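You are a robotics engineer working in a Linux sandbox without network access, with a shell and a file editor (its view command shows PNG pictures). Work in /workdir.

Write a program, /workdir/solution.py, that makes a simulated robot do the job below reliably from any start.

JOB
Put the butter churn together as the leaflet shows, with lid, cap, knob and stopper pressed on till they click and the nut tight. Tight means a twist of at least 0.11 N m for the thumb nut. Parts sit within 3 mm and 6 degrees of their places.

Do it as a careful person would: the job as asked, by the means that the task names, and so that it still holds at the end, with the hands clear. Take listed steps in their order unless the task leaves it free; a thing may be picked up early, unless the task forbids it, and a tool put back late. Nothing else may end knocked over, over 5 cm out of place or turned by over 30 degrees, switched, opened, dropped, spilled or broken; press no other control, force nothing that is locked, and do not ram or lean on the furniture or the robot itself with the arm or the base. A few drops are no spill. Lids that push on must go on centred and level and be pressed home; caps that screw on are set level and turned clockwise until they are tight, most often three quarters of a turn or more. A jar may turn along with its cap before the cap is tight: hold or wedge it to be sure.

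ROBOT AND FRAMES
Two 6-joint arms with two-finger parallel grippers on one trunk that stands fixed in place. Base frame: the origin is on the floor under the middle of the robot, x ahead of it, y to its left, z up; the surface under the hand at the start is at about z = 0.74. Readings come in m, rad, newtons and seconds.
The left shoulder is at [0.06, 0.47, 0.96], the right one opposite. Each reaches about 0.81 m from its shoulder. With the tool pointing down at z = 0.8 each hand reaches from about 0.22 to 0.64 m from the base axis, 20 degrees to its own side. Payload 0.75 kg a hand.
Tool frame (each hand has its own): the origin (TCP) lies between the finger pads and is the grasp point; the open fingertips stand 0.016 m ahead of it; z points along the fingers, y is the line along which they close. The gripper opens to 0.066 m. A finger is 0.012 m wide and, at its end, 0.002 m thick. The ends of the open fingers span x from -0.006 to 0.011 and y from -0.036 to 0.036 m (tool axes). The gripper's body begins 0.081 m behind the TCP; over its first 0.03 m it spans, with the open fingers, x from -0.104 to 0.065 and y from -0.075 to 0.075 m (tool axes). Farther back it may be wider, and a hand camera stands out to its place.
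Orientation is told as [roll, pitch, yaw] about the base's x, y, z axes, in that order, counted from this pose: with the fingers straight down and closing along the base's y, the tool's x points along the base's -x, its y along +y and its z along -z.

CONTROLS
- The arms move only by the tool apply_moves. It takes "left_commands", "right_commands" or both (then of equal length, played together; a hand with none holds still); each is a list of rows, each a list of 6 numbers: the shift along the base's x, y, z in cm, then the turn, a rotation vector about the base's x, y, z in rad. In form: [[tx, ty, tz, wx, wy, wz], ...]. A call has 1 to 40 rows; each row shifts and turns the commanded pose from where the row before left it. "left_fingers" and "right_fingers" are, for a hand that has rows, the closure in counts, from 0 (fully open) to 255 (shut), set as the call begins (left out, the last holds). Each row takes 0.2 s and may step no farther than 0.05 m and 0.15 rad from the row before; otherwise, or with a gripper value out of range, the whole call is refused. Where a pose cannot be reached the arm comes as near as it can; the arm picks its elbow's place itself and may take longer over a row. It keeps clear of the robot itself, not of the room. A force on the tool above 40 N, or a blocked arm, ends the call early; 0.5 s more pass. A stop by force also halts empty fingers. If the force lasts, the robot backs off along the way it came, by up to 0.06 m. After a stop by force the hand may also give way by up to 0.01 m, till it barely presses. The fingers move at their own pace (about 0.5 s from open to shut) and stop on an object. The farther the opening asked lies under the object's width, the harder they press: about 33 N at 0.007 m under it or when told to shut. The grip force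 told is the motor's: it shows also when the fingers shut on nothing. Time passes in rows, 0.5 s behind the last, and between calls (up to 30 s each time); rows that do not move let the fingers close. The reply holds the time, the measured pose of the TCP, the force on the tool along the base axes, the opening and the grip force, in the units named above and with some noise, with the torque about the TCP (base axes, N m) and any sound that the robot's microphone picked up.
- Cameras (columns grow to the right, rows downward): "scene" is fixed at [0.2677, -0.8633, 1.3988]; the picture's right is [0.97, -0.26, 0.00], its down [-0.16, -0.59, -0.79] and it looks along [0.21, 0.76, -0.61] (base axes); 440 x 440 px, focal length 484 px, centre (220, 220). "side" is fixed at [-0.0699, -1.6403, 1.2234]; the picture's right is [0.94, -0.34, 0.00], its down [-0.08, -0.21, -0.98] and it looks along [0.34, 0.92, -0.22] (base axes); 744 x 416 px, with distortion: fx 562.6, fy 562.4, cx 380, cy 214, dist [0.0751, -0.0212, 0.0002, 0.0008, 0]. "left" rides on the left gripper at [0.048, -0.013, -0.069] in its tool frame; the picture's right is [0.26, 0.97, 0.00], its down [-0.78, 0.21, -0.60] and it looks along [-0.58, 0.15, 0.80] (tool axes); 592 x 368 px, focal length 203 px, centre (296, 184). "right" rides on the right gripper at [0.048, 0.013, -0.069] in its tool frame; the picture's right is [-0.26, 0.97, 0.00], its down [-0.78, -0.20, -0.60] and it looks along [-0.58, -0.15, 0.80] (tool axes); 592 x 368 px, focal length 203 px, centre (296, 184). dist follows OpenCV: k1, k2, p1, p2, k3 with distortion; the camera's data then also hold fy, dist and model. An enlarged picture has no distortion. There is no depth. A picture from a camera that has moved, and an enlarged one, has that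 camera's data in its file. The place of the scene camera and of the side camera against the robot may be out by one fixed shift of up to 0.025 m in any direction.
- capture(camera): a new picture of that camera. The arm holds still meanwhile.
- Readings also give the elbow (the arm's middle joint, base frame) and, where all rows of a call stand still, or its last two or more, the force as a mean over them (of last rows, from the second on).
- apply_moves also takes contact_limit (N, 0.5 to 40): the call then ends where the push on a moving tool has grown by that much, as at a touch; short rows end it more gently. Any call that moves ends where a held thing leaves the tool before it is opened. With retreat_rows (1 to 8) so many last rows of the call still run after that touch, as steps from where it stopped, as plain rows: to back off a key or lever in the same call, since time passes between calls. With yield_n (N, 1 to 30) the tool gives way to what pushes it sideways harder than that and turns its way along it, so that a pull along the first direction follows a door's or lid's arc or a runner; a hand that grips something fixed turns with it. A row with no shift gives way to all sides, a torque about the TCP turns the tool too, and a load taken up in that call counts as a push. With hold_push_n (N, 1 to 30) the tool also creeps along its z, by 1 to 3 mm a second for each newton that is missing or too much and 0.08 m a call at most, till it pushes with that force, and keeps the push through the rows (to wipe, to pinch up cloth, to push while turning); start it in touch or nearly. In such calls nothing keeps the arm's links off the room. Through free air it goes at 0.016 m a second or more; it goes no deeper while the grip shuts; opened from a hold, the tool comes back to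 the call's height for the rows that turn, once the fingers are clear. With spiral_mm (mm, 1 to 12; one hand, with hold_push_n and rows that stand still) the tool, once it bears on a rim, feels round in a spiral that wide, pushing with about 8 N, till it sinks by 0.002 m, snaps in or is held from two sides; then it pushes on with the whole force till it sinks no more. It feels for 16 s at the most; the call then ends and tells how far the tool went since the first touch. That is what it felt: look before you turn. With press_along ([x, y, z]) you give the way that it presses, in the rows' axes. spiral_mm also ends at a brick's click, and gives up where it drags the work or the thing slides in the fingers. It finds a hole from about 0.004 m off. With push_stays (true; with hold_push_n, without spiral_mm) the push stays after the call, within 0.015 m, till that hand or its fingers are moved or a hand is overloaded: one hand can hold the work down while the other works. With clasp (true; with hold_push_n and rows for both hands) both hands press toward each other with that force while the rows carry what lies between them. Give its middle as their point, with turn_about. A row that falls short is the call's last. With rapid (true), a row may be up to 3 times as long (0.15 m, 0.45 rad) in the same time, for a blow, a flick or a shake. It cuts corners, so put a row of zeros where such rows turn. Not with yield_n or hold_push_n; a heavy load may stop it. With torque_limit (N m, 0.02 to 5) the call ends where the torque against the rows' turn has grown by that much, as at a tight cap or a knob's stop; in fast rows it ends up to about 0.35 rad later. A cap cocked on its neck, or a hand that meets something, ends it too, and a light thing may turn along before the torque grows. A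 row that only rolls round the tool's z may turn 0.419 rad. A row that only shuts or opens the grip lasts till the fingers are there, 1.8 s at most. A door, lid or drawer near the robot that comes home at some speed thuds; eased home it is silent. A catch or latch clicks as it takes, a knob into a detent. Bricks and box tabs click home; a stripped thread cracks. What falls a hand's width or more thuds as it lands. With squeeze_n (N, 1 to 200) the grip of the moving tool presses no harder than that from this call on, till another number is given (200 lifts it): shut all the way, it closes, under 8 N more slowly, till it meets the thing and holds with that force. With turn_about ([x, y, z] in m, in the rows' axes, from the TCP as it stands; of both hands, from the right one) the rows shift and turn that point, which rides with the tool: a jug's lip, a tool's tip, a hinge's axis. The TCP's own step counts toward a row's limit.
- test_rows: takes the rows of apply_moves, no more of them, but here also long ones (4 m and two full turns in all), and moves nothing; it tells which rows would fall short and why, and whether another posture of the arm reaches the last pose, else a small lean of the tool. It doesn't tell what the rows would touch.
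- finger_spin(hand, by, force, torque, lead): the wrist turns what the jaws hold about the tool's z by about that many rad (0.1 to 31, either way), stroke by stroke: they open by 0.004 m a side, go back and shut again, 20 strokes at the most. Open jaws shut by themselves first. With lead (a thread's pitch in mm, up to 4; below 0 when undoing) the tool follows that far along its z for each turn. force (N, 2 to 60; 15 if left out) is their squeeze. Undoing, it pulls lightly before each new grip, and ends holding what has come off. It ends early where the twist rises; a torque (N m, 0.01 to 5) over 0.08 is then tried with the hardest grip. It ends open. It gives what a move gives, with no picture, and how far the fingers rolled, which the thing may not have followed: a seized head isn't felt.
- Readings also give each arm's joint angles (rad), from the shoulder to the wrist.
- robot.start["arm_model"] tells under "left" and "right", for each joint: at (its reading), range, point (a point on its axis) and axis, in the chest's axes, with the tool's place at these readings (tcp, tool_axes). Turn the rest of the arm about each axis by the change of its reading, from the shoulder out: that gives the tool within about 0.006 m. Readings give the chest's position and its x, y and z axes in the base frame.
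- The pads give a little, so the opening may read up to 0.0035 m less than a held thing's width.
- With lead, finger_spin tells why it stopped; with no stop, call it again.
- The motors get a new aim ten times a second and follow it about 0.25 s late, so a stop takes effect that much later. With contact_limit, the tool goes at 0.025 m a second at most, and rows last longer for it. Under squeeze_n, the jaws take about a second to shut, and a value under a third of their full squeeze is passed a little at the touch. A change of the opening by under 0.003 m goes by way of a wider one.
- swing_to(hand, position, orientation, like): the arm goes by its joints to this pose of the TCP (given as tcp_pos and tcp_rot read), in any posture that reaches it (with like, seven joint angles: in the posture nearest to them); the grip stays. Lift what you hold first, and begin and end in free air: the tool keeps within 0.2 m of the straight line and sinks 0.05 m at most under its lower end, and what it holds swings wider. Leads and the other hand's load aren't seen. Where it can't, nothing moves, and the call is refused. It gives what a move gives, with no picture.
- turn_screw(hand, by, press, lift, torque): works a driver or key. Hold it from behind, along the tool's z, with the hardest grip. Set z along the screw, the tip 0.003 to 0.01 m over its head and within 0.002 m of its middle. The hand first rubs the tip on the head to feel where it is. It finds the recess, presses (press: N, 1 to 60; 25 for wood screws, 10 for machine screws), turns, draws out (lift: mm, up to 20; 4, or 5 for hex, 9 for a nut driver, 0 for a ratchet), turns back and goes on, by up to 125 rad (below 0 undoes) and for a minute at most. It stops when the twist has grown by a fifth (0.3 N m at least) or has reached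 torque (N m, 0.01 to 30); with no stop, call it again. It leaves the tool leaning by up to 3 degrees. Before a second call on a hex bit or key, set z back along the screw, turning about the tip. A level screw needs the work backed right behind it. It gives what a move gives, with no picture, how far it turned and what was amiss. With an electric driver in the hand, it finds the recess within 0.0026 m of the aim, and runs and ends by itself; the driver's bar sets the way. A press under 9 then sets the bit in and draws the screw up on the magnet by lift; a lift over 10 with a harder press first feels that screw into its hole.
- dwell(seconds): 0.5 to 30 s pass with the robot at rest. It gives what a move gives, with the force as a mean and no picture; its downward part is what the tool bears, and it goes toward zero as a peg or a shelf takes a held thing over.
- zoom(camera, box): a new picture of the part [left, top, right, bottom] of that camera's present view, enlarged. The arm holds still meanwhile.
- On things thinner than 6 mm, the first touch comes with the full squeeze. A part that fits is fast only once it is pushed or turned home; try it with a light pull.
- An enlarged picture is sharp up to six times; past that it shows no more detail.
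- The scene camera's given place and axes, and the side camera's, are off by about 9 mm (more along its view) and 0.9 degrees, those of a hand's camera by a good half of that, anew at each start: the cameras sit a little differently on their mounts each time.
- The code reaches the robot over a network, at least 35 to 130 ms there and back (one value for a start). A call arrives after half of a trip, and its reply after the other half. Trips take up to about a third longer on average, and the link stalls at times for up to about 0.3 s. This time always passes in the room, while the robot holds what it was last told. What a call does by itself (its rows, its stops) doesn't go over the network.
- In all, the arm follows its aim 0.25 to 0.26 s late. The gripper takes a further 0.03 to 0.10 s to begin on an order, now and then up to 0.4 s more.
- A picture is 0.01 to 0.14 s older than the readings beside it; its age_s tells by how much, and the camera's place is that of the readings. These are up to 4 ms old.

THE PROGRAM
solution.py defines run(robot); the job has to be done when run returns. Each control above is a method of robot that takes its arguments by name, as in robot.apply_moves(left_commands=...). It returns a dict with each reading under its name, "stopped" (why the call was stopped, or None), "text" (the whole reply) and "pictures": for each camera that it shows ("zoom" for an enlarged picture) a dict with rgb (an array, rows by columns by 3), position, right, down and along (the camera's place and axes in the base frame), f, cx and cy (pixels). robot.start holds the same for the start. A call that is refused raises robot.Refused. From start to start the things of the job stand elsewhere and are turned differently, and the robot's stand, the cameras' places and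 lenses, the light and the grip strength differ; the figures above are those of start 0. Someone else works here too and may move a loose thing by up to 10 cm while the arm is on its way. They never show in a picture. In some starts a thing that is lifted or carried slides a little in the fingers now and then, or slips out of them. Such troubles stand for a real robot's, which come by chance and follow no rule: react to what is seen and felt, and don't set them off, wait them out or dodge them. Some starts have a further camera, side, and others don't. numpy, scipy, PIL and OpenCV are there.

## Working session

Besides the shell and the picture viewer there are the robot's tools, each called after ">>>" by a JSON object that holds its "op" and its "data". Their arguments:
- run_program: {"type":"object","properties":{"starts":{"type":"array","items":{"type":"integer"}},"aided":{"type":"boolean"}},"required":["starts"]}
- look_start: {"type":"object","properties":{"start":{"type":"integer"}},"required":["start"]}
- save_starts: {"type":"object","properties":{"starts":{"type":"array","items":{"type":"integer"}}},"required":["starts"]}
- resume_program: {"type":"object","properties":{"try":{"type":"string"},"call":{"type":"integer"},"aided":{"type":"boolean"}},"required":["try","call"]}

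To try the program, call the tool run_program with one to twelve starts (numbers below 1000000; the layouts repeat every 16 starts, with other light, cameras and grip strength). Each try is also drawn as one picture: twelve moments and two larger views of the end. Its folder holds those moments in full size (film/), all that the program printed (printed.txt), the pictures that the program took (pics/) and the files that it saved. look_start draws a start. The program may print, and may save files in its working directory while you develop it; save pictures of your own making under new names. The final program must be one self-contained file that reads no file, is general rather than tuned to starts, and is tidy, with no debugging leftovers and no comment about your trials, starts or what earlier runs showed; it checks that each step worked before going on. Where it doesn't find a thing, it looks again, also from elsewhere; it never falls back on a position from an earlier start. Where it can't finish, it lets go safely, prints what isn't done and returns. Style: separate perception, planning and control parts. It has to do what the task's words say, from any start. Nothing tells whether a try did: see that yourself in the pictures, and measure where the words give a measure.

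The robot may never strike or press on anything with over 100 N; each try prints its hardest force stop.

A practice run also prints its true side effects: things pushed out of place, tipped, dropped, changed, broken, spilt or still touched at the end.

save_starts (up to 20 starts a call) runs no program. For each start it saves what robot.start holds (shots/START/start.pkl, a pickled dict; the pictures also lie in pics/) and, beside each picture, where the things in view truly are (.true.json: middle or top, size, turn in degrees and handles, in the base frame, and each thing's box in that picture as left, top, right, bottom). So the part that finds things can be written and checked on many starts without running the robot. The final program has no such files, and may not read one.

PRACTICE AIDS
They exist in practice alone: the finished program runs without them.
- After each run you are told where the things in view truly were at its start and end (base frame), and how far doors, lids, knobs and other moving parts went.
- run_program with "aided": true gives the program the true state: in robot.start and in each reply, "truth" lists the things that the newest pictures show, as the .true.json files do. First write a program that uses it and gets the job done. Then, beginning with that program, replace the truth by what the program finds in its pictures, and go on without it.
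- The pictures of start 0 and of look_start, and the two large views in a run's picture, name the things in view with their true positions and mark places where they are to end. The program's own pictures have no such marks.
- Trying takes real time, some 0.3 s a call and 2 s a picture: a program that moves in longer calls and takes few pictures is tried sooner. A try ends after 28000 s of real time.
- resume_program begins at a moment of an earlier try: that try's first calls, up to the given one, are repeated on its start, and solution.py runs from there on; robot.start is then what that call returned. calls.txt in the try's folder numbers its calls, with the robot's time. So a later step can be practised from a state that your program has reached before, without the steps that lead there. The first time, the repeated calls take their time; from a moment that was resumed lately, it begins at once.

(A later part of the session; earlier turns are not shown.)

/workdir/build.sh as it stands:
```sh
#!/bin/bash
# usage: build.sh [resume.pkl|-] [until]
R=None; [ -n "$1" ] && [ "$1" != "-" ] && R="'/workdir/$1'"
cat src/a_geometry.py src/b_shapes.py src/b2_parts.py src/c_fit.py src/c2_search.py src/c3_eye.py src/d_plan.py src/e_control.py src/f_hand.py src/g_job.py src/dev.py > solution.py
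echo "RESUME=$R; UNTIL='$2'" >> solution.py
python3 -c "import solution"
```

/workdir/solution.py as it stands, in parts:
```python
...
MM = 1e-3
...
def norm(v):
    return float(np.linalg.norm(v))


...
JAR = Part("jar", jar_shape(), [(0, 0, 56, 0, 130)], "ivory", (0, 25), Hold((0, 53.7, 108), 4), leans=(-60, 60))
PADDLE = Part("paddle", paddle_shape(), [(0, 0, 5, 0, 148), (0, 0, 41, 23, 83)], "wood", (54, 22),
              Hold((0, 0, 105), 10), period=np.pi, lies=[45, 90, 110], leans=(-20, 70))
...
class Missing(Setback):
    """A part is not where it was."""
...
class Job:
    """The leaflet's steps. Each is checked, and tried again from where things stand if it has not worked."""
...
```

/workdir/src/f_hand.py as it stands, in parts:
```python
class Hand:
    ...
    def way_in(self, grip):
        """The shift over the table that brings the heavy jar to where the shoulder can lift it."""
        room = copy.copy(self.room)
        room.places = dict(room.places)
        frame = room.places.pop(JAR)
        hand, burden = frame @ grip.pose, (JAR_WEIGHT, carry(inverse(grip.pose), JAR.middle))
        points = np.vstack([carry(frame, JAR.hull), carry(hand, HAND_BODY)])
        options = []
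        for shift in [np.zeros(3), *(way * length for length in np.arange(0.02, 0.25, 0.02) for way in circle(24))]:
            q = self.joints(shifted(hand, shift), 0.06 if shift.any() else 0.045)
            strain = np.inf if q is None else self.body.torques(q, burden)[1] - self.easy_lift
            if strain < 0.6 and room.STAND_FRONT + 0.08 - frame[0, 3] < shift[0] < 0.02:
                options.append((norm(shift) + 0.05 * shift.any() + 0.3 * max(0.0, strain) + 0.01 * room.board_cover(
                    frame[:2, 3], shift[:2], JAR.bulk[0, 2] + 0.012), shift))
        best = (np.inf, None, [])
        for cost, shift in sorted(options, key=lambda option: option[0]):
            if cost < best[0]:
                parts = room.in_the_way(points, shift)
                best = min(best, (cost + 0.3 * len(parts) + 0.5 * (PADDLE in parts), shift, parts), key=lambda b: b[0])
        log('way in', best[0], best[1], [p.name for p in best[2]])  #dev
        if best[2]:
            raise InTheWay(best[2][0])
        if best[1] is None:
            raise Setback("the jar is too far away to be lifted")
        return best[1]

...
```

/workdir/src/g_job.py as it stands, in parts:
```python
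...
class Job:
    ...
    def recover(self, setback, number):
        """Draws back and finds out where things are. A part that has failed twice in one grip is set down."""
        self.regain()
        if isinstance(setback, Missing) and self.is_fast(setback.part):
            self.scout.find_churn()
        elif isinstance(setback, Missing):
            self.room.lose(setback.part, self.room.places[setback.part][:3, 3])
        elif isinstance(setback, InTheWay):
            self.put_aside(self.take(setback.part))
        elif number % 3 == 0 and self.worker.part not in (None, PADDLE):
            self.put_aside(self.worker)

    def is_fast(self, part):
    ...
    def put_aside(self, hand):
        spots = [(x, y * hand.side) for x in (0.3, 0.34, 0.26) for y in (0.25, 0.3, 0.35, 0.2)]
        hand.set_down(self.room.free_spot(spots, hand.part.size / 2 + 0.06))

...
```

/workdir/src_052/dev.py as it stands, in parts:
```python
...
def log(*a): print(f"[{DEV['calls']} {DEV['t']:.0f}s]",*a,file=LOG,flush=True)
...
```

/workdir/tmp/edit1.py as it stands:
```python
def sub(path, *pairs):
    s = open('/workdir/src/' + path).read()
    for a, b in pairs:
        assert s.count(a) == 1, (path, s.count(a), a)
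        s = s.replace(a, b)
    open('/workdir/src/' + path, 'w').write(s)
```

```bash
cd /workdir; ./build.sh - lid; cat >> solution.py <<'E'
_work=Job.work
def _work2(self):
    jar=[t for t in self.link.start['truth'] if t['name']=='churn jar']
    key=int(abs(self.link.start['left_tcp_pos'][1])*1e4+abs(self.link.start['right_tcp_pos'][0])*1e4)
    plans=[('A',(0.1,0)),('A',(0,0.1)),('B',(0,0.05)),('A',(0,-0.1)),('A',(0.07,0.07)),('B',(0.02,0.04)),('A',(0.07,-0.07)),('A',(-0.03,0.09))]
    kind,off=plans[key%8]
    if jar and abs(jar[0]['centre'][0]-0.587)<0.002 and abs(jar[0]['centre'][1]-0.033)<0.002: kind='none'
    log('INJECT',kind,off)
    if kind!='none':
        self.WORK_SPOT=Job.WORK_SPOT+off
        if kind=='A':
            fetch=self.fetch
            def fetch2(part):
                hand=fetch(part)
                if part is PADDLE and 'WORK_SPOT' in self.__dict__:
                    del self.WORK_SPOT; del self.fetch
                    raise Missing(JAR)
                return hand
            self.fetch=fetch2
        else:
            fit=self.fit_lid
            def fit2():
                self.__dict__.pop('WORK_SPOT',None); return fit()
            self.fit_lid=fit2
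    return _work(self)
Job.work=_work2
E
python3 -c "import solution"
```

```text
(no output)
```

>>> {"op": "run_program", "data": {"starts": [78,82,83,84,85,86,87,88,89,90,91,92], "aided": true}}

```text
start 78: the program ran to its end; ended at 302 s after 181 calls; force stops 0; side effects: none; picture: runs/054_start78/film.png
truly, at the start (base frame, m): churn jar middle [0.587, 0.033, 0.805], turned -116.0 degrees; churn paddle middle [0.436, 0.137, 0.814], turned 115.0 degrees; small gear middle [0.466, -0.046, 0.745], turned -100.0 degrees; crank wheel middle [0.509, -0.397, 0.769], turned 3.0 degrees; churn lid middle [0.414, 0.425, 0.777], turned -89.0 degrees; shaft cap middle [0.639, -0.147, 0.754], turned 75.0 degrees; thumb nut middle [0.513, -0.152, 0.754], turned 10.0 degrees; crank knob middle [0.595, -0.105, 0.764], turned 34.0 degrees; filler stopper middle [0.621, -0.314, 0.759], turned -110.0 degrees; checked cloth middle [0.387, -0.745, 0.754]; muslin middle [0.575, -0.716, 0.755]; parts board middle [0.545, 0.395, 0.753], turned -87.0 degrees
truly, at the end (base frame, m): churn jar middle [0.274, -0.004, 0.805], turned -154.0 degrees; churn paddle middle [0.274, -0.005, 0.822], turned 90.0 degrees; small gear middle [0.466, -0.046, 0.745], turned -100.0 degrees; crank wheel middle [0.509, -0.397, 0.769], turned 3.0 degrees; churn lid middle [0.274, -0.005, 0.892], turned -180.0 degrees; shaft cap middle [0.639, -0.147, 0.754], turned 75.0 degrees; thumb nut middle [0.513, -0.152, 0.754], turned 10.0 degrees; crank knob middle [0.595, -0.105, 0.764], turned 34.0 degrees; filler stopper middle [0.621, -0.314, 0.759], turned -110.0 degrees; parts board middle [0.545, 0.395, 0.753], turned -87.0 degrees; checked cloth middle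 [0.387, -0.745, 0.754]
stopped: until lid
not done: gear, cap, wheel, nut, knob, stopper

start 82: the program ran to its end; ended at 324 s after 198 calls; force stops 0; side effects: none; picture: runs/054_start82/film.png
truly, at the start (base frame, m): churn jar middle [0.478, -0.152, 0.805], turned 96.0 degrees; churn paddle middle [0.625, -0.029, 0.814], turned 91.0 degrees; small gear middle [0.569, -0.163, 0.745], turned 171.0 degrees; crank wheel middle [0.631, -0.504, 0.771], turned -131.0 degrees; churn lid middle [0.492, 0.31, 0.777], turned 45.0 degrees; shaft cap middle [0.527, -0.529, 0.754], turned 119.0 degrees; thumb nut middle [0.484, -0.46, 0.754], turned -9.0 degrees; crank knob middle [0.788, -0.417, 0.756], turned -24.0 degrees; filler stopper middle [0.42, -0.397, 0.759], turned -57.0 degrees; parts board middle [0.534, 0.222, 0.753], turned -106.0 degrees; parts board middle [0.557, -0.481, 0.744], turned -84.0 degrees
truly, at the end (base frame, m): churn jar middle [0.279, 0.001, 0.805], turned 136.0 degrees; churn paddle middle [0.279, 0.001, 0.822], turned -176.0 degrees; small gear middle [0.569, -0.163, 0.745], turned 171.0 degrees; crank wheel middle [0.631, -0.504, 0.771], turned -131.0 degrees; churn lid middle [0.279, 0.001, 0.891], turned -179.0 degrees; shaft cap middle [0.527, -0.529, 0.754], turned 119.0 degrees; thumb nut middle [0.484, -0.46, 0.754], turned -9.0 degrees; crank knob middle [0.788, -0.417, 0.756], turned -24.0 degrees; filler stopper middle [0.42, -0.397, 0.759], turned -57.0 degrees; parts board middle [0.557, -0.481, 0.744], turned -84.0 degrees; red tape gun middle [0.441, 0.777, 0.769], turned 10.0 degrees
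stopped: until lid
not done: gear, cap, wheel, nut, knob, stopper

start 83: the program ran to its end; ended at 351 s after 213 calls; force stops 0; side effects: none; picture: runs/054_start83/film.png
truly, at the start (base frame, m): churn jar middle [0.397, 0.076, 0.805], turned 124.0 degrees; churn paddle middle [0.642, 0.29, 0.822], turned 9.0 degrees; small gear middle [0.561, -0.293, 0.753], turned 34.0 degrees; crank wheel middle [0.711, -0.268, 0.771], turned -158.0 degrees; churn lid middle [0.463, 0.386, 0.777], turned -175.0 degrees; shaft cap middle [0.642, -0.16, 0.754], turned -116.0 degrees; thumb nut middle [0.565, -0.147, 0.754], turned -143.0 degrees; crank knob middle [0.641, 0.087, 0.756], turned 166.0 degrees; filler stopper middle [0.586, -0.361, 0.759], turned 24.0 degrees; checked cloth middle [0.387, -0.745, 0.754]; muslin middle [0.575, -0.717, 0.755]
truly, at the end (base frame, m): churn jar middle [0.273, 0.001, 0.805], turned 113.0 degrees; churn paddle middle [0.273, 0.001, 0.822], turned -44.0 degrees; small gear middle [0.561, -0.293, 0.753], turned 34.0 degrees; crank wheel middle [0.711, -0.268, 0.771], turned -158.0 degrees; churn lid middle [0.273, 0.001, 0.891], turned -179.0 degrees; shaft cap middle [0.642, -0.16, 0.754], turned -116.0 degrees; thumb nut middle [0.565, -0.147, 0.754], turned -143.0 degrees; crank knob middle [0.641, 0.087, 0.756], turned 166.0 degrees; filler stopper middle [0.586, -0.361, 0.759], turned 24.0 degrees; parts board middle [0.539, 0.411, 0.753], turned -81.0 degrees; checked cloth middle [0.387, -0.745, 0.754]
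trying again, as the jar is not where it was
stopped: until lid
not done: gear, cap, wheel, nut, knob, stopper

start 84: the program ran to its end; ended at 494 s after 278 calls; force stops 0; side effects: none; picture: runs/054_start84/film.png
truly, at the start (base frame, m): churn jar middle [0.438, -0.094, 0.805], turned 179.0 degrees; churn paddle middle [0.615, 0.005, 0.814], turned 43.0 degrees; small gear middle [0.587, -0.335, 0.753], turned -98.0 degrees; crank wheel middle [0.742, -0.347, 0.763], turned -171.0 degrees; churn lid middle [0.48, 0.356, 0.777], turned -36.0 degrees; shaft cap middle [0.566, -0.117, 0.746], turned -109.0 degrees; thumb nut middle [0.409, -0.221, 0.754], turned 61.0 degrees; crank knob middle [0.622, -0.123, 0.756], turned -123.0 degrees; filler stopper middle [0.452, -0.373, 0.759], turned -175.0 degrees; parts board middle [0.539, -0.356, 0.744], turned -98.0 degrees; parts board middle [0.556, 0.277, 0.753], turned -94.0 degrees
truly, at the end (base frame, m): churn jar middle [0.278, -0.008, 0.805], turned -145.0 degrees; churn paddle middle [0.278, -0.008, 0.822], turned 1.0 degrees; small gear middle [0.587, -0.335, 0.753], turned -98.0 degrees; crank wheel middle [0.742, -0.347, 0.763], turned -171.0 degrees; churn lid middle [0.278, -0.008, 0.891], turned -180.0 degrees; shaft cap middle [0.566, -0.117, 0.746], turned -109.0 degrees; thumb nut middle [0.409, -0.221, 0.754], turned 61.0 degrees; crank knob middle [0.622, -0.123, 0.756], turned -123.0 degrees; filler stopper middle [0.452, -0.373, 0.759], turned -175.0 degrees; parts board middle [0.539, -0.356, 0.744], turned -98.0 degrees; parts board middle [0.556, 0.277, 0.753], turned -94.0 degrees
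trying again, as the paddle is not where it was
trying again, as the jar is not where it was
stopped: until lid
not done: gear, cap, wheel, nut, knob, stopper

start 85: the program ran to its end; ended at 337 s after 201 calls; force stops 0; side effects: none; picture: runs/054_start85/film.png
truly, at the start (base frame, m): churn jar middle [0.4, -0.065, 0.805], turned 91.0 degrees; churn paddle middle [0.506, 0.089, 0.814], turned 30.0 degrees; small gear middle [0.643, -0.385, 0.753], turned 85.0 degrees; crank wheel middle [0.435, -0.434, 0.771], turned -58.0 degrees; churn lid middle [0.516, 0.374, 0.777], turned -101.0 degrees; shaft cap middle [0.441, -0.338, 0.754], turned 63.0 degrees; thumb nut middle [0.643, -0.492, 0.754], turned -78.0 degrees; crank knob middle [0.6, -0.002, 0.756], turned 149.0 degrees; filler stopper middle [0.696, -0.327, 0.759], turned -175.0 degrees; parts board middle [0.559, -0.371, 0.744], turned -86.0 degrees
truly, at the end (base frame, m): churn jar middle [0.276, 0.001, 0.805], turned 137.0 degrees; churn paddle middle [0.276, 0.001, 0.822], turned 5.0 degrees; small gear middle [0.643, -0.385, 0.753], turned 85.0 degrees; crank wheel middle [0.435, -0.434, 0.771], turned -58.0 degrees; churn lid middle [0.276, 0.0, 0.892], turned -176.0 degrees; shaft cap middle [0.441, -0.338, 0.754], turned 63.0 degrees; thumb nut middle [0.643, -0.492, 0.754], turned -78.0 degrees; crank knob middle [0.6, -0.002, 0.756], turned 149.0 degrees; filler stopper middle [0.696, -0.327, 0.759], turned -175.0 degrees; parts board middle [0.559, -0.371, 0.744], turned -86.0 degrees; parts board middle [0.567, 0.295, 0.753], turned -90.0 degrees
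trying again, as the jar is not where it was
stopped: until lid
not done: gear, cap, wheel, nut, knob, stopper

start 86: the program ran to its end; ended at 447 s after 260 calls; force stops 0; side effects: none; picture: runs/054_start86/film.png
truly, at the start (base frame, m): churn jar middle [0.572, -0.01, 0.805], turned -92.0 degrees; churn paddle middle [0.587, 0.163, 0.822], turned -116.0 degrees; small gear middle [0.462, 0.017, 0.745], turned 86.0 degrees; crank wheel middle [0.537, -0.386, 0.771], turned -161.0 degrees; churn lid middle [0.511, 0.284, 0.777], turned 75.0 degrees; shaft cap middle [0.368, -0.457, 0.746], turned -175.0 degrees; thumb nut middle [0.541, -0.165, 0.754], turned 0.0 degrees; crank knob middle [0.504, -0.128, 0.756], turned 161.0 degrees; filler stopper middle [0.622, -0.417, 0.759], turned -58.0 degrees; parts board middle [0.572, -0.287, 0.744], turned -90.0 degrees; parts board middle [0.559, 0.299, 0.753], turned -90.0 degrees
truly, at the end (base frame, m): churn jar middle [0.278, -0.004, 0.805], turned 10.0 degrees; churn paddle middle [0.278, -0.004, 0.822], turned -153.0 degrees; small gear middle [0.462, 0.017, 0.745], turned 86.0 degrees; crank wheel middle [0.537, -0.386, 0.771], turned -161.0 degrees; churn lid middle [0.278, -0.004, 0.891], turned 178.0 degrees; shaft cap middle [0.368, -0.457, 0.746], turned -175.0 degrees; thumb nut middle [0.541, -0.165, 0.754], turned 0.0 degrees; crank knob middle [0.302, -0.251, 0.756], turned 159.0 degrees; filler stopper middle [0.622, -0.417, 0.759], turned -58.0 degrees; parts board middle [0.559, 0.299, 0.753], turned -90.0 degrees; parts board middle [0.572, -0.287, 0.744], turned -90.0 degrees
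trying again, as the knob is in the way
trying again, as the jar is not where it was
stopped: until lid
not done: gear, cap, wheel, nut, knob, stopper

start 87: the program ran to its end; ended at 413 s after 248 calls; force stops 0; side effects: none; picture: runs/054_start87/film.png
truly, at the start (base frame, m): churn jar middle [0.607, 0.099, 0.805], turned 126.0 degrees; churn paddle middle [0.53, 0.265, 0.822], turned -121.0 degrees; small gear middle [0.545, -0.135, 0.753], turned 2.0 degrees; crank wheel middle [0.646, -0.332, 0.771], turned 24.0 degrees; churn lid middle [0.653, 0.424, 0.777], turned -90.0 degrees; shaft cap middle [0.385, -0.019, 0.746], turned 31.0 degrees; thumb nut middle [0.532, -0.304, 0.754], turned 154.0 degrees; crank knob middle [0.435, -0.094, 0.764], turned -74.0 degrees; filler stopper middle [0.572, -0.385, 0.752], turned -3.0 degrees; parts board middle [0.536, -0.224, 0.744], turned -78.0 degrees; parts board middle [0.572, 0.373, 0.753], turned -90.0 degrees
truly, at the end (base frame, m): churn jar middle [0.276, 0.008, 0.805], turned 86.0 degrees; churn paddle middle [0.275, 0.009, 0.822], turned -163.0 degrees; small gear middle [0.545, -0.135, 0.753], turned 2.0 degrees; crank wheel middle [0.646, -0.332, 0.771], turned 24.0 degrees; churn lid middle [0.276, 0.008, 0.892], turned -177.0 degrees; shaft cap middle [0.299, -0.245, 0.746], turned 19.0 degrees; thumb nut middle [0.532, -0.304, 0.754], turned 154.0 degrees; crank knob middle [0.435, -0.094, 0.764], turned -74.0 degrees; filler stopper middle [0.572, -0.385, 0.752], turned -3.0 degrees; checked cloth middle [0.387, -0.745, 0.754]; parts board middle [0.572, 0.373, 0.753], turned -90.0 degrees
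stopped: until lid
not done: gear, cap, wheel, nut, knob, stopper

start 88: the program ran to its end; ended at 398 s after 232 calls; force stops 0; side effects: none; picture: runs/054_start88/film.png
truly, at the start (base frame, m): churn jar middle [0.429, 0.103, 0.805], turned -63.0 degrees; churn paddle middle [0.57, 0.241, 0.822], turned -3.0 degrees; small gear middle [0.557, -0.203, 0.753], turned 137.0 degrees; crank wheel middle [0.746, -0.21, 0.766], turned 42.0 degrees; churn lid middle [0.601, 0.376, 0.777], turned 110.0 degrees; shaft cap middle [0.532, -0.272, 0.754], turned -166.0 degrees; thumb nut middle [0.451, -0.297, 0.754], turned 45.0 degrees; crank knob middle [0.563, 0.079, 0.756], turned -148.0 degrees; filler stopper middle [0.59, -0.355, 0.759], turned 17.0 degrees; parts board middle [0.572, -0.237, 0.744], turned -90.0 degrees; parts board middle [0.566, 0.354, 0.753], turned -89.0 degrees
truly, at the end (base frame, m): churn jar middle [0.276, -0.005, 0.805], turned -20.0 degrees; churn paddle middle [0.276, -0.005, 0.822], turned -47.0 degrees; small gear middle [0.557, -0.203, 0.753], turned 137.0 degrees; crank wheel middle [0.746, -0.21, 0.766], turned 42.0 degrees; churn lid middle [0.276, -0.005, 0.891], turned -179.0 degrees; shaft cap middle [0.532, -0.272, 0.754], turned -166.0 degrees; thumb nut middle [0.451, -0.297, 0.754], turned 45.0 degrees; crank knob middle [0.563, 0.079, 0.756], turned -148.0 degrees; filler stopper middle [0.59, -0.355, 0.759], turned 17.0 degrees; checked cloth middle [0.387, -0.745, 0.754]; parts board middle [0.566, 0.355, 0.753], turned -89.0 degrees
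trying again, as the jar is not where it was
trying again, as the lid is not where it was
stopped: until lid
not done: gear, cap, wheel, nut, knob, stopper

start 89: the program ran to its end; ended at 405 s after 240 calls; force stops 0; side effects: none; picture: runs/054_start89/film.png
truly, at the start (base frame, m): churn jar middle [0.491, 0.113, 0.805], turned -38.0 degrees; churn paddle middle [0.59, 0.279, 0.822], turned -155.0 degrees; small gear middle [0.679, 0.17, 0.745], turned 120.0 degrees; crank wheel middle [0.612, -0.336, 0.771], turned -129.0 degrees; churn lid middle [0.604, 0.442, 0.777], turned -37.0 degrees; shaft cap middle [0.399, -0.016, 0.746], turned -150.0 degrees; thumb nut middle [0.609, -0.211, 0.754], turned -110.0 degrees; crank knob middle [0.527, -0.218, 0.764], turned -120.0 degrees; filler stopper middle [0.41, -0.309, 0.759], turned -4.0 degrees; parts board middle [0.551, -0.235, 0.744], turned -92.0 degrees; parts board middle [0.539, 0.405, 0.753], turned -99.0 degrees
truly, at the end (base frame, m): churn jar middle [0.278, -0.003, 0.805], turned -63.0 degrees; churn paddle middle [0.278, -0.003, 0.822], turned 165.0 degrees; small gear middle [0.679, 0.17, 0.745], turned 120.0 degrees; crank wheel middle [0.612, -0.336, 0.771], turned -129.0 degrees; churn lid middle [0.278, -0.003, 0.892], turned -180.0 degrees; shaft cap middle [0.3, -0.252, 0.746], turned -164.0 degrees; thumb nut middle [0.609, -0.211, 0.754], turned -110.0 degrees; crank knob middle [0.527, -0.218, 0.764], turned -120.0 degrees; filler stopper middle [0.41, -0.309, 0.759], turned -4.0 degrees; parts board middle [0.539, 0.406, 0.753], turned -99.0 degrees; checked cloth middle [0.387, -0.745, 0.754]
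trying again, as the jar is not where it was
stopped: until lid
not done: gear, cap, wheel, nut, knob, stopper

start 90: the program ran to its end; ended at 358 s after 204 calls; force stops 0; side effects: none; picture: runs/054_start90/film.png
truly, at the start (base frame, m): churn jar middle [0.5, 0.012, 0.805], turned -163.0 degrees; churn paddle middle [0.663, -0.073, 0.814], turned 122.0 degrees; small gear middle [0.611, -0.354, 0.753], turned -53.0 degrees; crank wheel middle [0.451, -0.476, 0.771], turned 164.0 degrees; churn lid middle [0.496, 0.22, 0.777], turned 105.0 degrees; shaft cap middle [0.732, -0.41, 0.754], turned -107.0 degrees; thumb nut middle [0.578, -0.217, 0.754], turned 12.0 degrees; crank knob middle [0.518, -0.222, 0.764], turned 87.0 degrees; filler stopper middle [0.552, -0.408, 0.759], turned 166.0 degrees; parts board middle [0.609, -0.363, 0.744], turned -94.0 degrees
truly, at the end (base frame, m): churn jar middle [0.273, -0.005, 0.805], turned 178.0 degrees; churn paddle middle [0.273, -0.005, 0.822], turned -104.0 degrees; small gear middle [0.611, -0.354, 0.753], turned -53.0 degrees; crank wheel middle [0.451, -0.476, 0.771], turned 164.0 degrees; churn lid middle [0.273, -0.005, 0.892], turned -178.0 degrees; shaft cap middle [0.732, -0.41, 0.754], turned -107.0 degrees; thumb nut middle [0.578, -0.217, 0.754], turned 12.0 degrees; crank knob middle [0.518, -0.222, 0.764], turned 87.0 degrees; filler stopper middle [0.552, -0.408, 0.759], turned 166.0 degrees; parts board middle [0.609, -0.363, 0.744], turned -94.0 degrees
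trying again, as the jar is not where it was
stopped: until lid
not done: gear, cap, wheel, nut, knob, stopper

start 91: the program ran to its end; ended at 420 s after 226 calls; force stops 5, the hardest at 40 N; side effects: none; picture: runs/054_start91/film.png
truly, at the start (base frame, m): churn jar middle [0.397, -0.079, 0.805], turned -15.0 degrees; churn paddle middle [0.447, 0.072, 0.814], turned -37.0 degrees; small gear middle [0.639, -0.443, 0.753], turned -93.0 degrees; crank wheel middle [0.539, -0.476, 0.771], turned 8.0 degrees; churn lid middle [0.415, 0.362, 0.777], turned 139.0 degrees; shaft cap middle [0.567, -0.303, 0.754], turned -68.0 degrees; thumb nut middle [0.426, -0.357, 0.754], turned 32.0 degrees; crank knob middle [0.561, 0.085, 0.756], turned 167.0 degrees; filler stopper middle [0.733, -0.383, 0.752], turned -144.0 degrees; parts board middle [0.572, -0.337, 0.744], turned -90.0 degrees; red tape gun middle [0.441, 0.877, 0.769], turned 10.0 degrees; parts board middle [0.537, 0.3, 0.753], turned -91.0 degrees
truly, at the end (base frame, m): churn jar middle [0.244, 0.089, 0.805], turned 54.0 degrees; churn paddle middle [0.264, 0.299, 0.767], turned 134.0 degrees; small gear middle [0.639, -0.443, 0.753], turned -93.0 degrees; crank wheel middle [0.539, -0.476, 0.771], turned 8.0 degrees; churn lid middle [0.415, 0.362, 0.777], turned 139.0 degrees; shaft cap middle [0.567, -0.303, 0.754], turned -68.0 degrees; thumb nut middle [0.426, -0.357, 0.754], turned 32.0 degrees; crank knob middle [0.561, 0.085, 0.756], turned 167.0 degrees; filler stopper middle [0.733, -0.383, 0.752], turned -144.0 degrees; parts board middle [0.537, 0.3, 0.753], turned -91.0 degrees; parts board middle [0.572, -0.337, 0.744], turned -90.0 degrees
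trying again, as stopped in row 3 (right hand): the force on the tool passed its limit at 40 N (the readings are from after the stop); the commanded pose is now the measured one
while drawing back: stopped in row 4 (right hand): the force on the tool passed its limit at 40 N (the readings are from after the stop); the commanded pose is now the measured one
trying again, as stopped in row 7 (right hand): the force on the tool passed its limit at 40 N (the readings are from after the stop); the commanded pose is now the measured one
while drawing back: stopped in row 4 (right hand): the force on the tool passed its limit at 40 N (the readings are from after the stop); the commanded pose is now the measured one
trying again, as stopped in row 2 (right hand): the force on the tool passed its limit at 40 N (the readings are from after the stop); the commanded pose is now the measured one
trying again, as the paddle is not where it was
trying again, as the jar is not where it was
trying again, as the jar is too far away to be lifted
trying again, as the jar is too far away to be lifted
trying again, as the jar is too far away to be lifted
trying again, as the jar is too far away to be lifted
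stopped: the jar is too far away to be lifted
not done: paddle, lid, gear, cap, wheel, nut, knob, stopper

start 92: the program ran to its end; ended at 485 s after 266 calls; force stops 0; side effects: none; picture: runs/054_start92/film.png
truly, at the start (base frame, m): churn jar middle [0.504, 0.036, 0.805], turned -143.0 degrees; churn paddle middle [0.586, 0.393, 0.822], turned 170.0 degrees; small gear middle [0.463, -0.389, 0.753], turned -38.0 degrees; crank wheel middle [0.567, -0.54, 0.765], turned -55.0 degrees; churn lid middle [0.442, 0.372, 0.777], turned 112.0 degrees; shaft cap middle [0.635, -0.129, 0.746], turned 125.0 degrees; thumb nut middle [0.682, -0.42, 0.754], turned -143.0 degrees; crank knob middle [0.447, -0.099, 0.756], turned 84.0 degrees; filler stopper middle [0.601, -0.329, 0.759], turned -166.0 degrees; parts board middle [0.553, -0.361, 0.744], turned -86.0 degrees
truly, at the end (base frame, m): churn jar middle [0.279, -0.006, 0.805], turned -159.0 degrees; churn paddle middle [0.279, -0.006, 0.822], turned 105.0 degrees; small gear middle [0.463, -0.389, 0.753], turned -38.0 degrees; crank wheel middle [0.567, -0.54, 0.765], turned -55.0 degrees; churn lid middle [0.279, -0.006, 0.891], turned -177.0 degrees; shaft cap middle [0.635, -0.129, 0.746], turned 125.0 degrees; thumb nut middle [0.682, -0.42, 0.754], turned -143.0 degrees; crank knob middle [0.447, -0.099, 0.756], turned 84.0 degrees; filler stopper middle [0.601, -0.329, 0.759], turned -166.0 degrees; parts board middle [0.553, -0.361, 0.744], turned -86.0 degrees; parts board middle [0.543, 0.299, 0.753], turned -96.0 degrees
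trying again, as the jar is not where it was
stopped: until lid
not done: gear, cap, wheel, nut, knob, stopper
```

```bash
cd /workdir; cp final_052.py solution.py; grep -H INJECT runs/054_start*/log.txt | cut -c10-; grep -v "lean \|miss " runs/054_start91/log.txt | sed -n '/===== jar/,$p' | grep -v "truth \(gear\|wheel\|cap\|nut\|knob\|stopper\|leaflet\|lid\|cloth\|muslin\|gun\)" | cut -c1-200 | head -90
```

```text
start78/log.txt:[0 0s] INJECT none (0.07, 0.07)
start82/log.txt:[0 0s] INJECT B (0, 0.05)
start83/log.txt:[0 0s] INJECT A (0, 0.1)
start84/log.txt:[0 0s] INJECT A (-0.03, 0.09)
start85/log.txt:[0 0s] INJECT A (0, 0.1)
start86/log.txt:[0 0s] INJECT A (-0.03, 0.09)
start87/log.txt:[0 0s] INJECT B (0, 0.05)
start88/log.txt:[0 0s] INJECT A (0.07, -0.07)
start89/log.txt:[0 0s] INJECT A (-0.03, 0.09)
start90/log.txt:[0 0s] INJECT A (-0.03, 0.09)
start91/log.txt:[0 0s] INJECT A (-0.03, 0.09)
start92/log.txt:[0 0s] INJECT A (-0.03, 0.09)
[58 85s] ===== jar
[61 92s] sight jar 0.79 0.93 n696 [391.9 -69.3 735.3] tilt 2.7 yaw -0.3 v4
[63 92s] way in 0.07 [-0.02  0.    0.  ] []
[65 96s] sight jar 0.75 0.89 n666 [399.3 -77.6 738.5] tilt 0.0 yaw -0.0 v6
[67 99s] sight jar 0.72 0.83 n619 [399.4 -77.9 739.1] tilt 0.0 yaw -0.0 v7
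[69 103s]   gripped 0.0035 21.1 [  3.9 -54.7 126.1] tilt 179.9 yaw -130.6 [0.94 0.69 1.2  0.05 1.25 0.09]
[72 107s]   load 0.66 0.75 [ -2.6 -47.3 125.9] tilt 176.8 yaw -130.6 0.0036 v8
[74 115s]   load 0.68 0.61 [ -2.5 -47.2 125.9] tilt 176.8 yaw -130.6 0.0036 v9
[75 117s]   > apply_moves stopped in row 3 (right hand): the force on the tool passed its limit at 40 N (the readings are from after the stop); the commanded pose is now the measured one HEARD None
[75 117s] SETBACK stopped in row 3 (right hand): the force on the tool passed its limit at 40 N (the readings are from after the stop); the commanded pose is now the measured one 
[75 117s]    truth jar [0.243, 0.085, 0.82] 20.0 tilt 1 [0.753, 0.886]
[75 117s]    truth paddle [0.447, 0.072, 0.814] -37.0 tilt 0 [0.74, 0.888]
[77 120s]   > apply_moves stopped in row 4 (right hand): the force on the tool passed its limit at 40 N (the readings are from after the stop); the commanded pose is now the measured one HEARD None
[79 123s]   > apply_moves stopped in row 7 (right hand): the force on the tool passed its limit at 40 N (the readings are from after the stop); the commanded pose is now the measured one HEARD None
[79 123s] SETBACK stopped in row 7 (right hand): the force on the tool passed its limit at 40 N (the readings are from after the stop); the commanded pose is now the measured one 
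[79 123s]    truth jar [0.244, 0.085, 0.818] 20.0 tilt 1 [0.752, 0.884]
[79 123s]    truth paddle [0.447, 0.072, 0.814] -37.0 tilt 0 [0.74, 0.888]
[81 126s]   > apply_moves stopped in row 4 (right hand): the force on the tool passed its limit at 40 N (the readings are from after the stop); the commanded pose is now the measured one HEARD None
[84 129s]   load 0.65 0.59 [ -3.3 -46.8 126. ] tilt 176.5 yaw -130.7 0.0036 v10
[85 130s]   > apply_moves stopped in row 2 (right hand): the force on the tool passed its limit at 40 N (the readings are from after the stop); the commanded pose is now the measured one HEARD None
[85 130s] SETBACK stopped in row 2 (right hand): the force on the tool passed its limit at 40 N (the readings are from after the stop); the commanded pose is now the measured one 
[85 130s]    truth jar [0.242, 0.086, 0.818] 20.0 tilt 1 [0.752, 0.884]
[85 130s]    truth paddle [0.447, 0.072, 0.814] -37.0 tilt 0 [0.74, 0.888]
[89 146s]   lower 4.0 [ 1.38  0.66 18.33] [-1.3  0.9 15.2]
[91 149s]   opened [3.2 5.6 1.6] [331.6 -73.9 861.4] 0.014
[97 158s] sight jar 0.79 0.94 n691 [385.6 -82.7 737.9] tilt 0.1 yaw 30.3 v11
[99 158s] way in 0.13 [-0.07 -0.04  0.  ] []
[101 162s] sight jar 0.76 0.85 n664 [385.3 -82.7 738.4] tilt 0.0 yaw 30.3 v13
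[103 165s] sight jar 0.71 0.83 n613 [385.2 -82.8 738.4] tilt 0.1 yaw 30.3 v14
[105 168s]   gripped 0.0034 21.0 [  2.3 -52.7 123.2] tilt 179.9 yaw -150.3 [ 0.96  0.61  1.34  0.05  1.18 -0.08]
[108 174s]   load 0.66 0.74 [ -1.3 -47.6 124.1] tilt 177.0 yaw -150.4 0.0037 v15
[111 187s]   load 0.70 0.61 [ -1.1 -47.3 124.1] tilt 176.8 yaw -150.5 0.0037 v16
[113 191s]   lower 4.0 [-0.45  2.03 16.28] [ -6.1 -26.7  -5.9]
[114 193s]   lower 4.0 [-0.79  1.11 14.94] [ 3.  15.9 -9.2]
[115 194s]   lower 4.0 [-0.67  0.87 14.5 ] [-0.4  1.1  6.1]
[117 197s]   opened [ -2.6 -10.3  -2.4] [189.   89.4 859.9] 0.0135
[119 200s] sight jar 0.75 0.74 n659 [244.3  91.4 737.7] tilt 0.3 yaw 60.3 v17
[119 200s] CHECKPOINT jar call 119 cpu 18
[119 200s] ===== paddle
[124 217s] sight paddle 0.63 0.99 n302 [449.8  55.3 737.2] tilt 2.5 yaw 139.4 v19
[129 220s] sight paddle 0.16 0.19 n317 [437.2  35.3 740.7] tilt 7.2 yaw 138.2 v21
[129 220s] SETBACK the paddle is not where it was 
[129 220s]    truth jar [0.244, 0.089, 0.805] 54.0 tilt 0 [0.74, 0.87]
[129 220s]    truth paddle [0.435, 0.004, 0.767] 149.0 tilt 110 [0.689, 0.845]
[135 231s] scout paddle 0.46 0.91 m0.44 n154 [434.8  24.8 757.8] tilt 66.4 yaw -2.3 err[ -9 -46  20] T110 cpu 28
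[143 248s] closer paddle 0.40 0.95 m0.39 n338 [433.5  41.2 758.3] tilt 70.5 yaw 10.3 err[ -3 -32  16] T110 v27
[148 271s] scout paddle 0.60 0.98 m0.59 n323 [420.6 -66.3 794.2] tilt 109.1 yaw -34.5 err[-6 -1  3] T110 cpu 38
[156 282s] sight paddle 0.60 1.00 n280 [424.5 -74.8 793.7] tilt 110.1 yaw -35.4 v33
[159 291s] sight paddle 0.54 1.00 n200 [431.2 -65.5 792.6] tilt 109.7 yaw -32.7 v34
[161 295s] sight paddle 0.49 1.00 n303 [426.7 -64.4 792.1] tilt 109.9 yaw -32.8 v35
[163 298s] sight paddle 0.49 0.98 n305 [427.  -64.6 791.9] tilt 109.8 yaw -32.7 v36
[165 301s]   gripped 0.0091 20.7 [-116.1    0.6   54.4] tilt 109.9 yaw 61.1 [-0.64  0.81  1.54 -1.1   0.61  1.89]
[169 303s]   load 0.37 1.00 [-116.3   -0.9   53.7] tilt 109.6 yaw 61.5 0.009 v39
[169 303s] SETBACK the jar is not where it was 
[169 303s]    truth jar [0.244, 0.089, 0.805] 54.0 tilt 0 [0.74, 0.87]
[169 303s]    truth paddle [0.437, 0.005, 0.789] 149.0 tilt 109 [0.711, 0.866]
[175 322s] churn jar 0.73 m0.69 [240.8  92.3 740.2] tilt 0.2 yaw -0.5 err[-3  3  0] T0
[177 324s] sight jar 0.75 0.86 n712 [240.8  92.  737.1] tilt 0.2 yaw 59.5 v40
[180 329s] sight jar 0.78 0.96 n693 [240.7  89.2 736.9] tilt 0.4 yaw 58.9 v41
[181 329s] way in inf None []
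[181 329s] SETBACK the jar is too far away to be lifted 
[181 329s]    truth jar [0.244, 0.089, 0.805] 54.0 tilt 0 [0.74, 0.87]
[181 329s]    truth paddle [0.342, 0.474, 1.013] -55.0 tilt 68 [0.933, 1.092]
[187 338s] sight jar 0.78 0.97 n691 [240.6  90.7 737.3] tilt 0.0 yaw 59.1 v42
[188 338s] way in inf None []
[188 338s] SETBACK the jar is too far away to be lifted 
[188 338s]    truth jar [0.244, 0.089, 0.805] 54.0 tilt 0 [0.74, 0.87]
[188 338s]    truth paddle [0.342, 0.474, 1.013] -54.0 tilt 68 [0.934, 1.093]
[194 348s] sight jar 0.78 0.95 n691 [240.6  90.8 737.8] tilt 0.0 yaw 59.1 v43
[195 348s] way in inf None []
[195 348s] SETBACK the jar is too far away to be lifted 
[195 348s]    truth jar [0.244, 0.089, 0.805] 54.0 tilt 0 [0.74, 0.87]
[195 348s]    truth paddle [0.342, 0.474, 1.014] -54.0 tilt 68 [0.934, 1.093]
[201 357s] sight jar 0.78 1.00 n692 [240.4  90.8 737.5] tilt 0.0 yaw 59.1 v44
[202 357s] way in inf None []
[202 357s] SETBACK the jar is too far away to be lifted 
[202 357s]    truth jar [0.244, 0.089, 0.805] 54.0 tilt 0 [0.74, 0.87]
[202 357s]    truth paddle [0.342, 0.474, 1.014] -54.0 tilt 68 [0.934, 1.094]
[208 366s] sight jar 0.77 0.88 n691 [240.7  91.1 737.6] tilt 0.0 yaw 59.1 v45
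[209 366s] way in inf None []
[209 366s] SETBACK the jar is too far away to be lifted 
[209 366s]    truth jar [0.244, 0.089, 0.805] 54.0 tilt 0 [0.74, 0.87]
[209 366s]    truth paddle [0.342, 0.474, 1.014] -54.0 tilt 68 [0.934, 1.094]
[217 395s]   load 0.35 0.99 [-118.1   -0.4   56.1] tilt 109.3 yaw 61.6 0.009 v48
[219 401s]   lower 4.0 [-4.52  0.14 19.23] [-4.3  1.6  6.6]
[220 403s]   lower 4.0 [-4.93  0.34 15.44] [-5.6 -0.5  6.2]
[221 405s]   lower 4.0 [-4.92  0.89 11.38] [-6.1 -1.4  6.6]
[222 407s]   lower 4.0 [-4.79  1.36 10.33] [-7.3  5.8 19.1]
[224 410s]   opened [ 3.3 -1.9 -3.4] [274.7 355.4 754.8] 0.0198
[226 420s] END ['jar'] cpu 62
```

View /workdir/runs/054_start91/film.png

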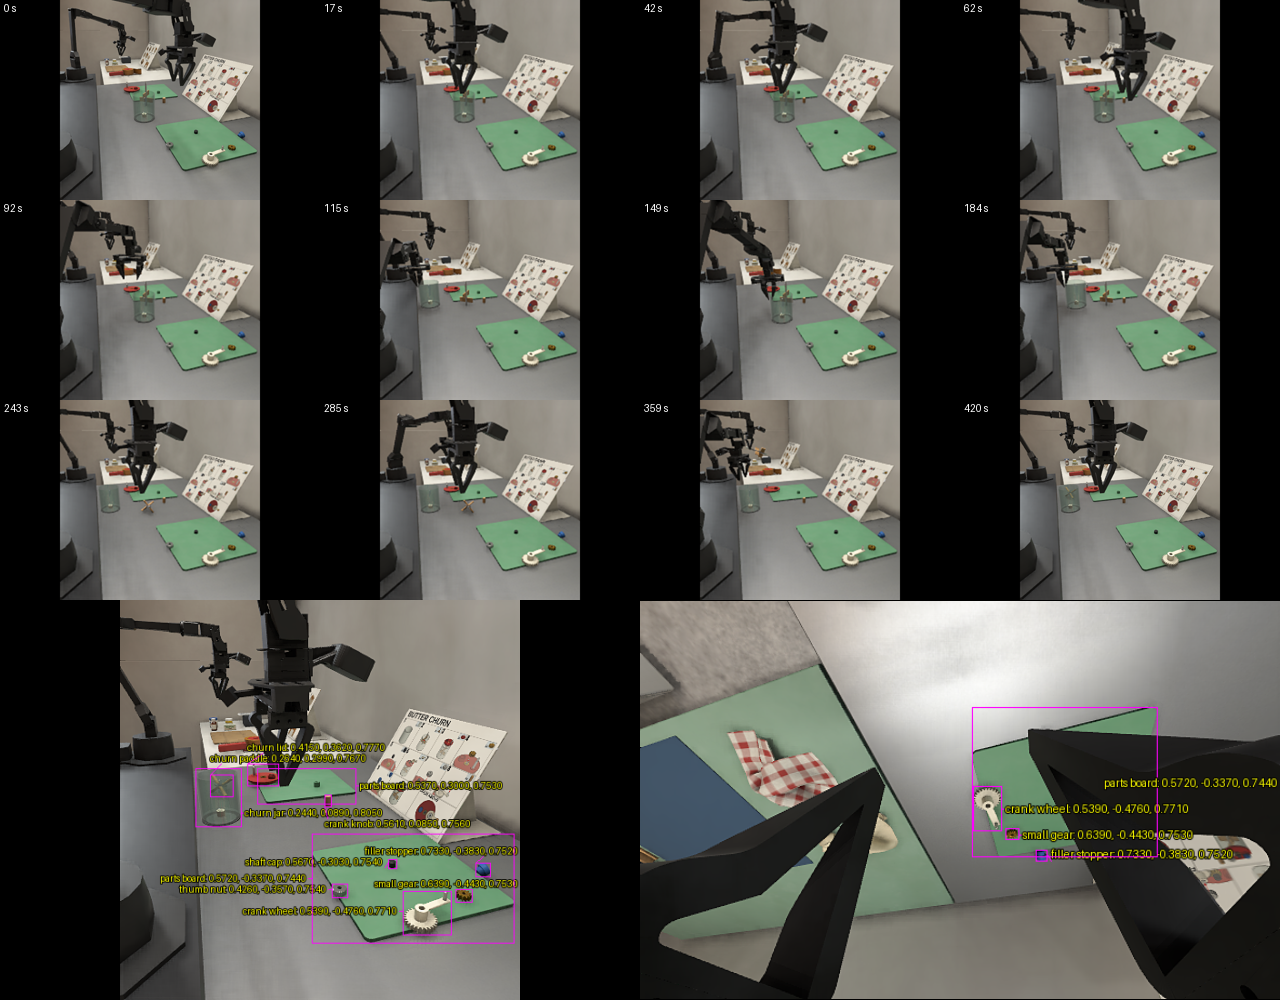

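```bash
cd /workdir/tmp; cat > e66.py <<'E'
from edit1 import sub
sub('f_hand.py',
('''room.STAND_FRONT + 0.08 - frame[0, 3] < shift[0] < 0.02:''','''min(-MM, room.STAND_FRONT + 0.08 - frame[0, 3]) < shift[0] < 0.02:'''))
sub('g_job.py',
('''        elif number % 3 == 0 and self.worker.part not in (None, PADDLE):
            self.put_aside(self.worker)
''','''        elif number % 3 == 0:
            for hand in self.hands:
                if hand.part and (hand.part is not PADDLE or JAR not in self.room.built):
                    self.put_aside(hand)
'''))
E
python3 e66.py; cd ..; ./build.sh - lid; cat >> solution.py <<'E'
_work=Job.work
def _work2(self):
    jar=[t for t in self.link.start['truth'] if t['name']=='churn jar']
    plans={(0.587,0.033):('A',(0.01,-0.08)),(0.478,-0.152):('A',(0,-0.1)),(0.397,0.076):('A',(0.1,0)),(0.438,-0.094):('B',(0,-0.03)),
           (0.4,-0.065):('A',(-0.04,-0.08)),(0.429,0.103):('A',(-0.04,0.09)),(0.491,0.113):('A',(0.07,0.07)),(0.5,0.012):('B',(0.03,0.01))}
    kind,off=plans[min(plans,key=lambda p:norm(np.array(p)-jar[0]['centre'][:2]))] if jar else ('A',(0,-0.09))
    log('INJECT',kind,off)
    self.WORK_SPOT=Job.WORK_SPOT+off
    if kind=='A':
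        fetch=self.fetch
        def fetch2(part):
            hand=fetch(part)
            if part is PADDLE and 'WORK_SPOT' in self.__dict__:
                del self.WORK_SPOT; del self.fetch
                raise Missing(JAR)
            return hand
        self.fetch=fetch2
    else:
        fit=self.fit_lid
        def fit2():
            self.__dict__.pop('WORK_SPOT',None); return fit()
        self.fit_lid=fit2
    return _work(self)
Job.work=_work2
E
python3 -c "import solution"
```

```text
(no output)
```

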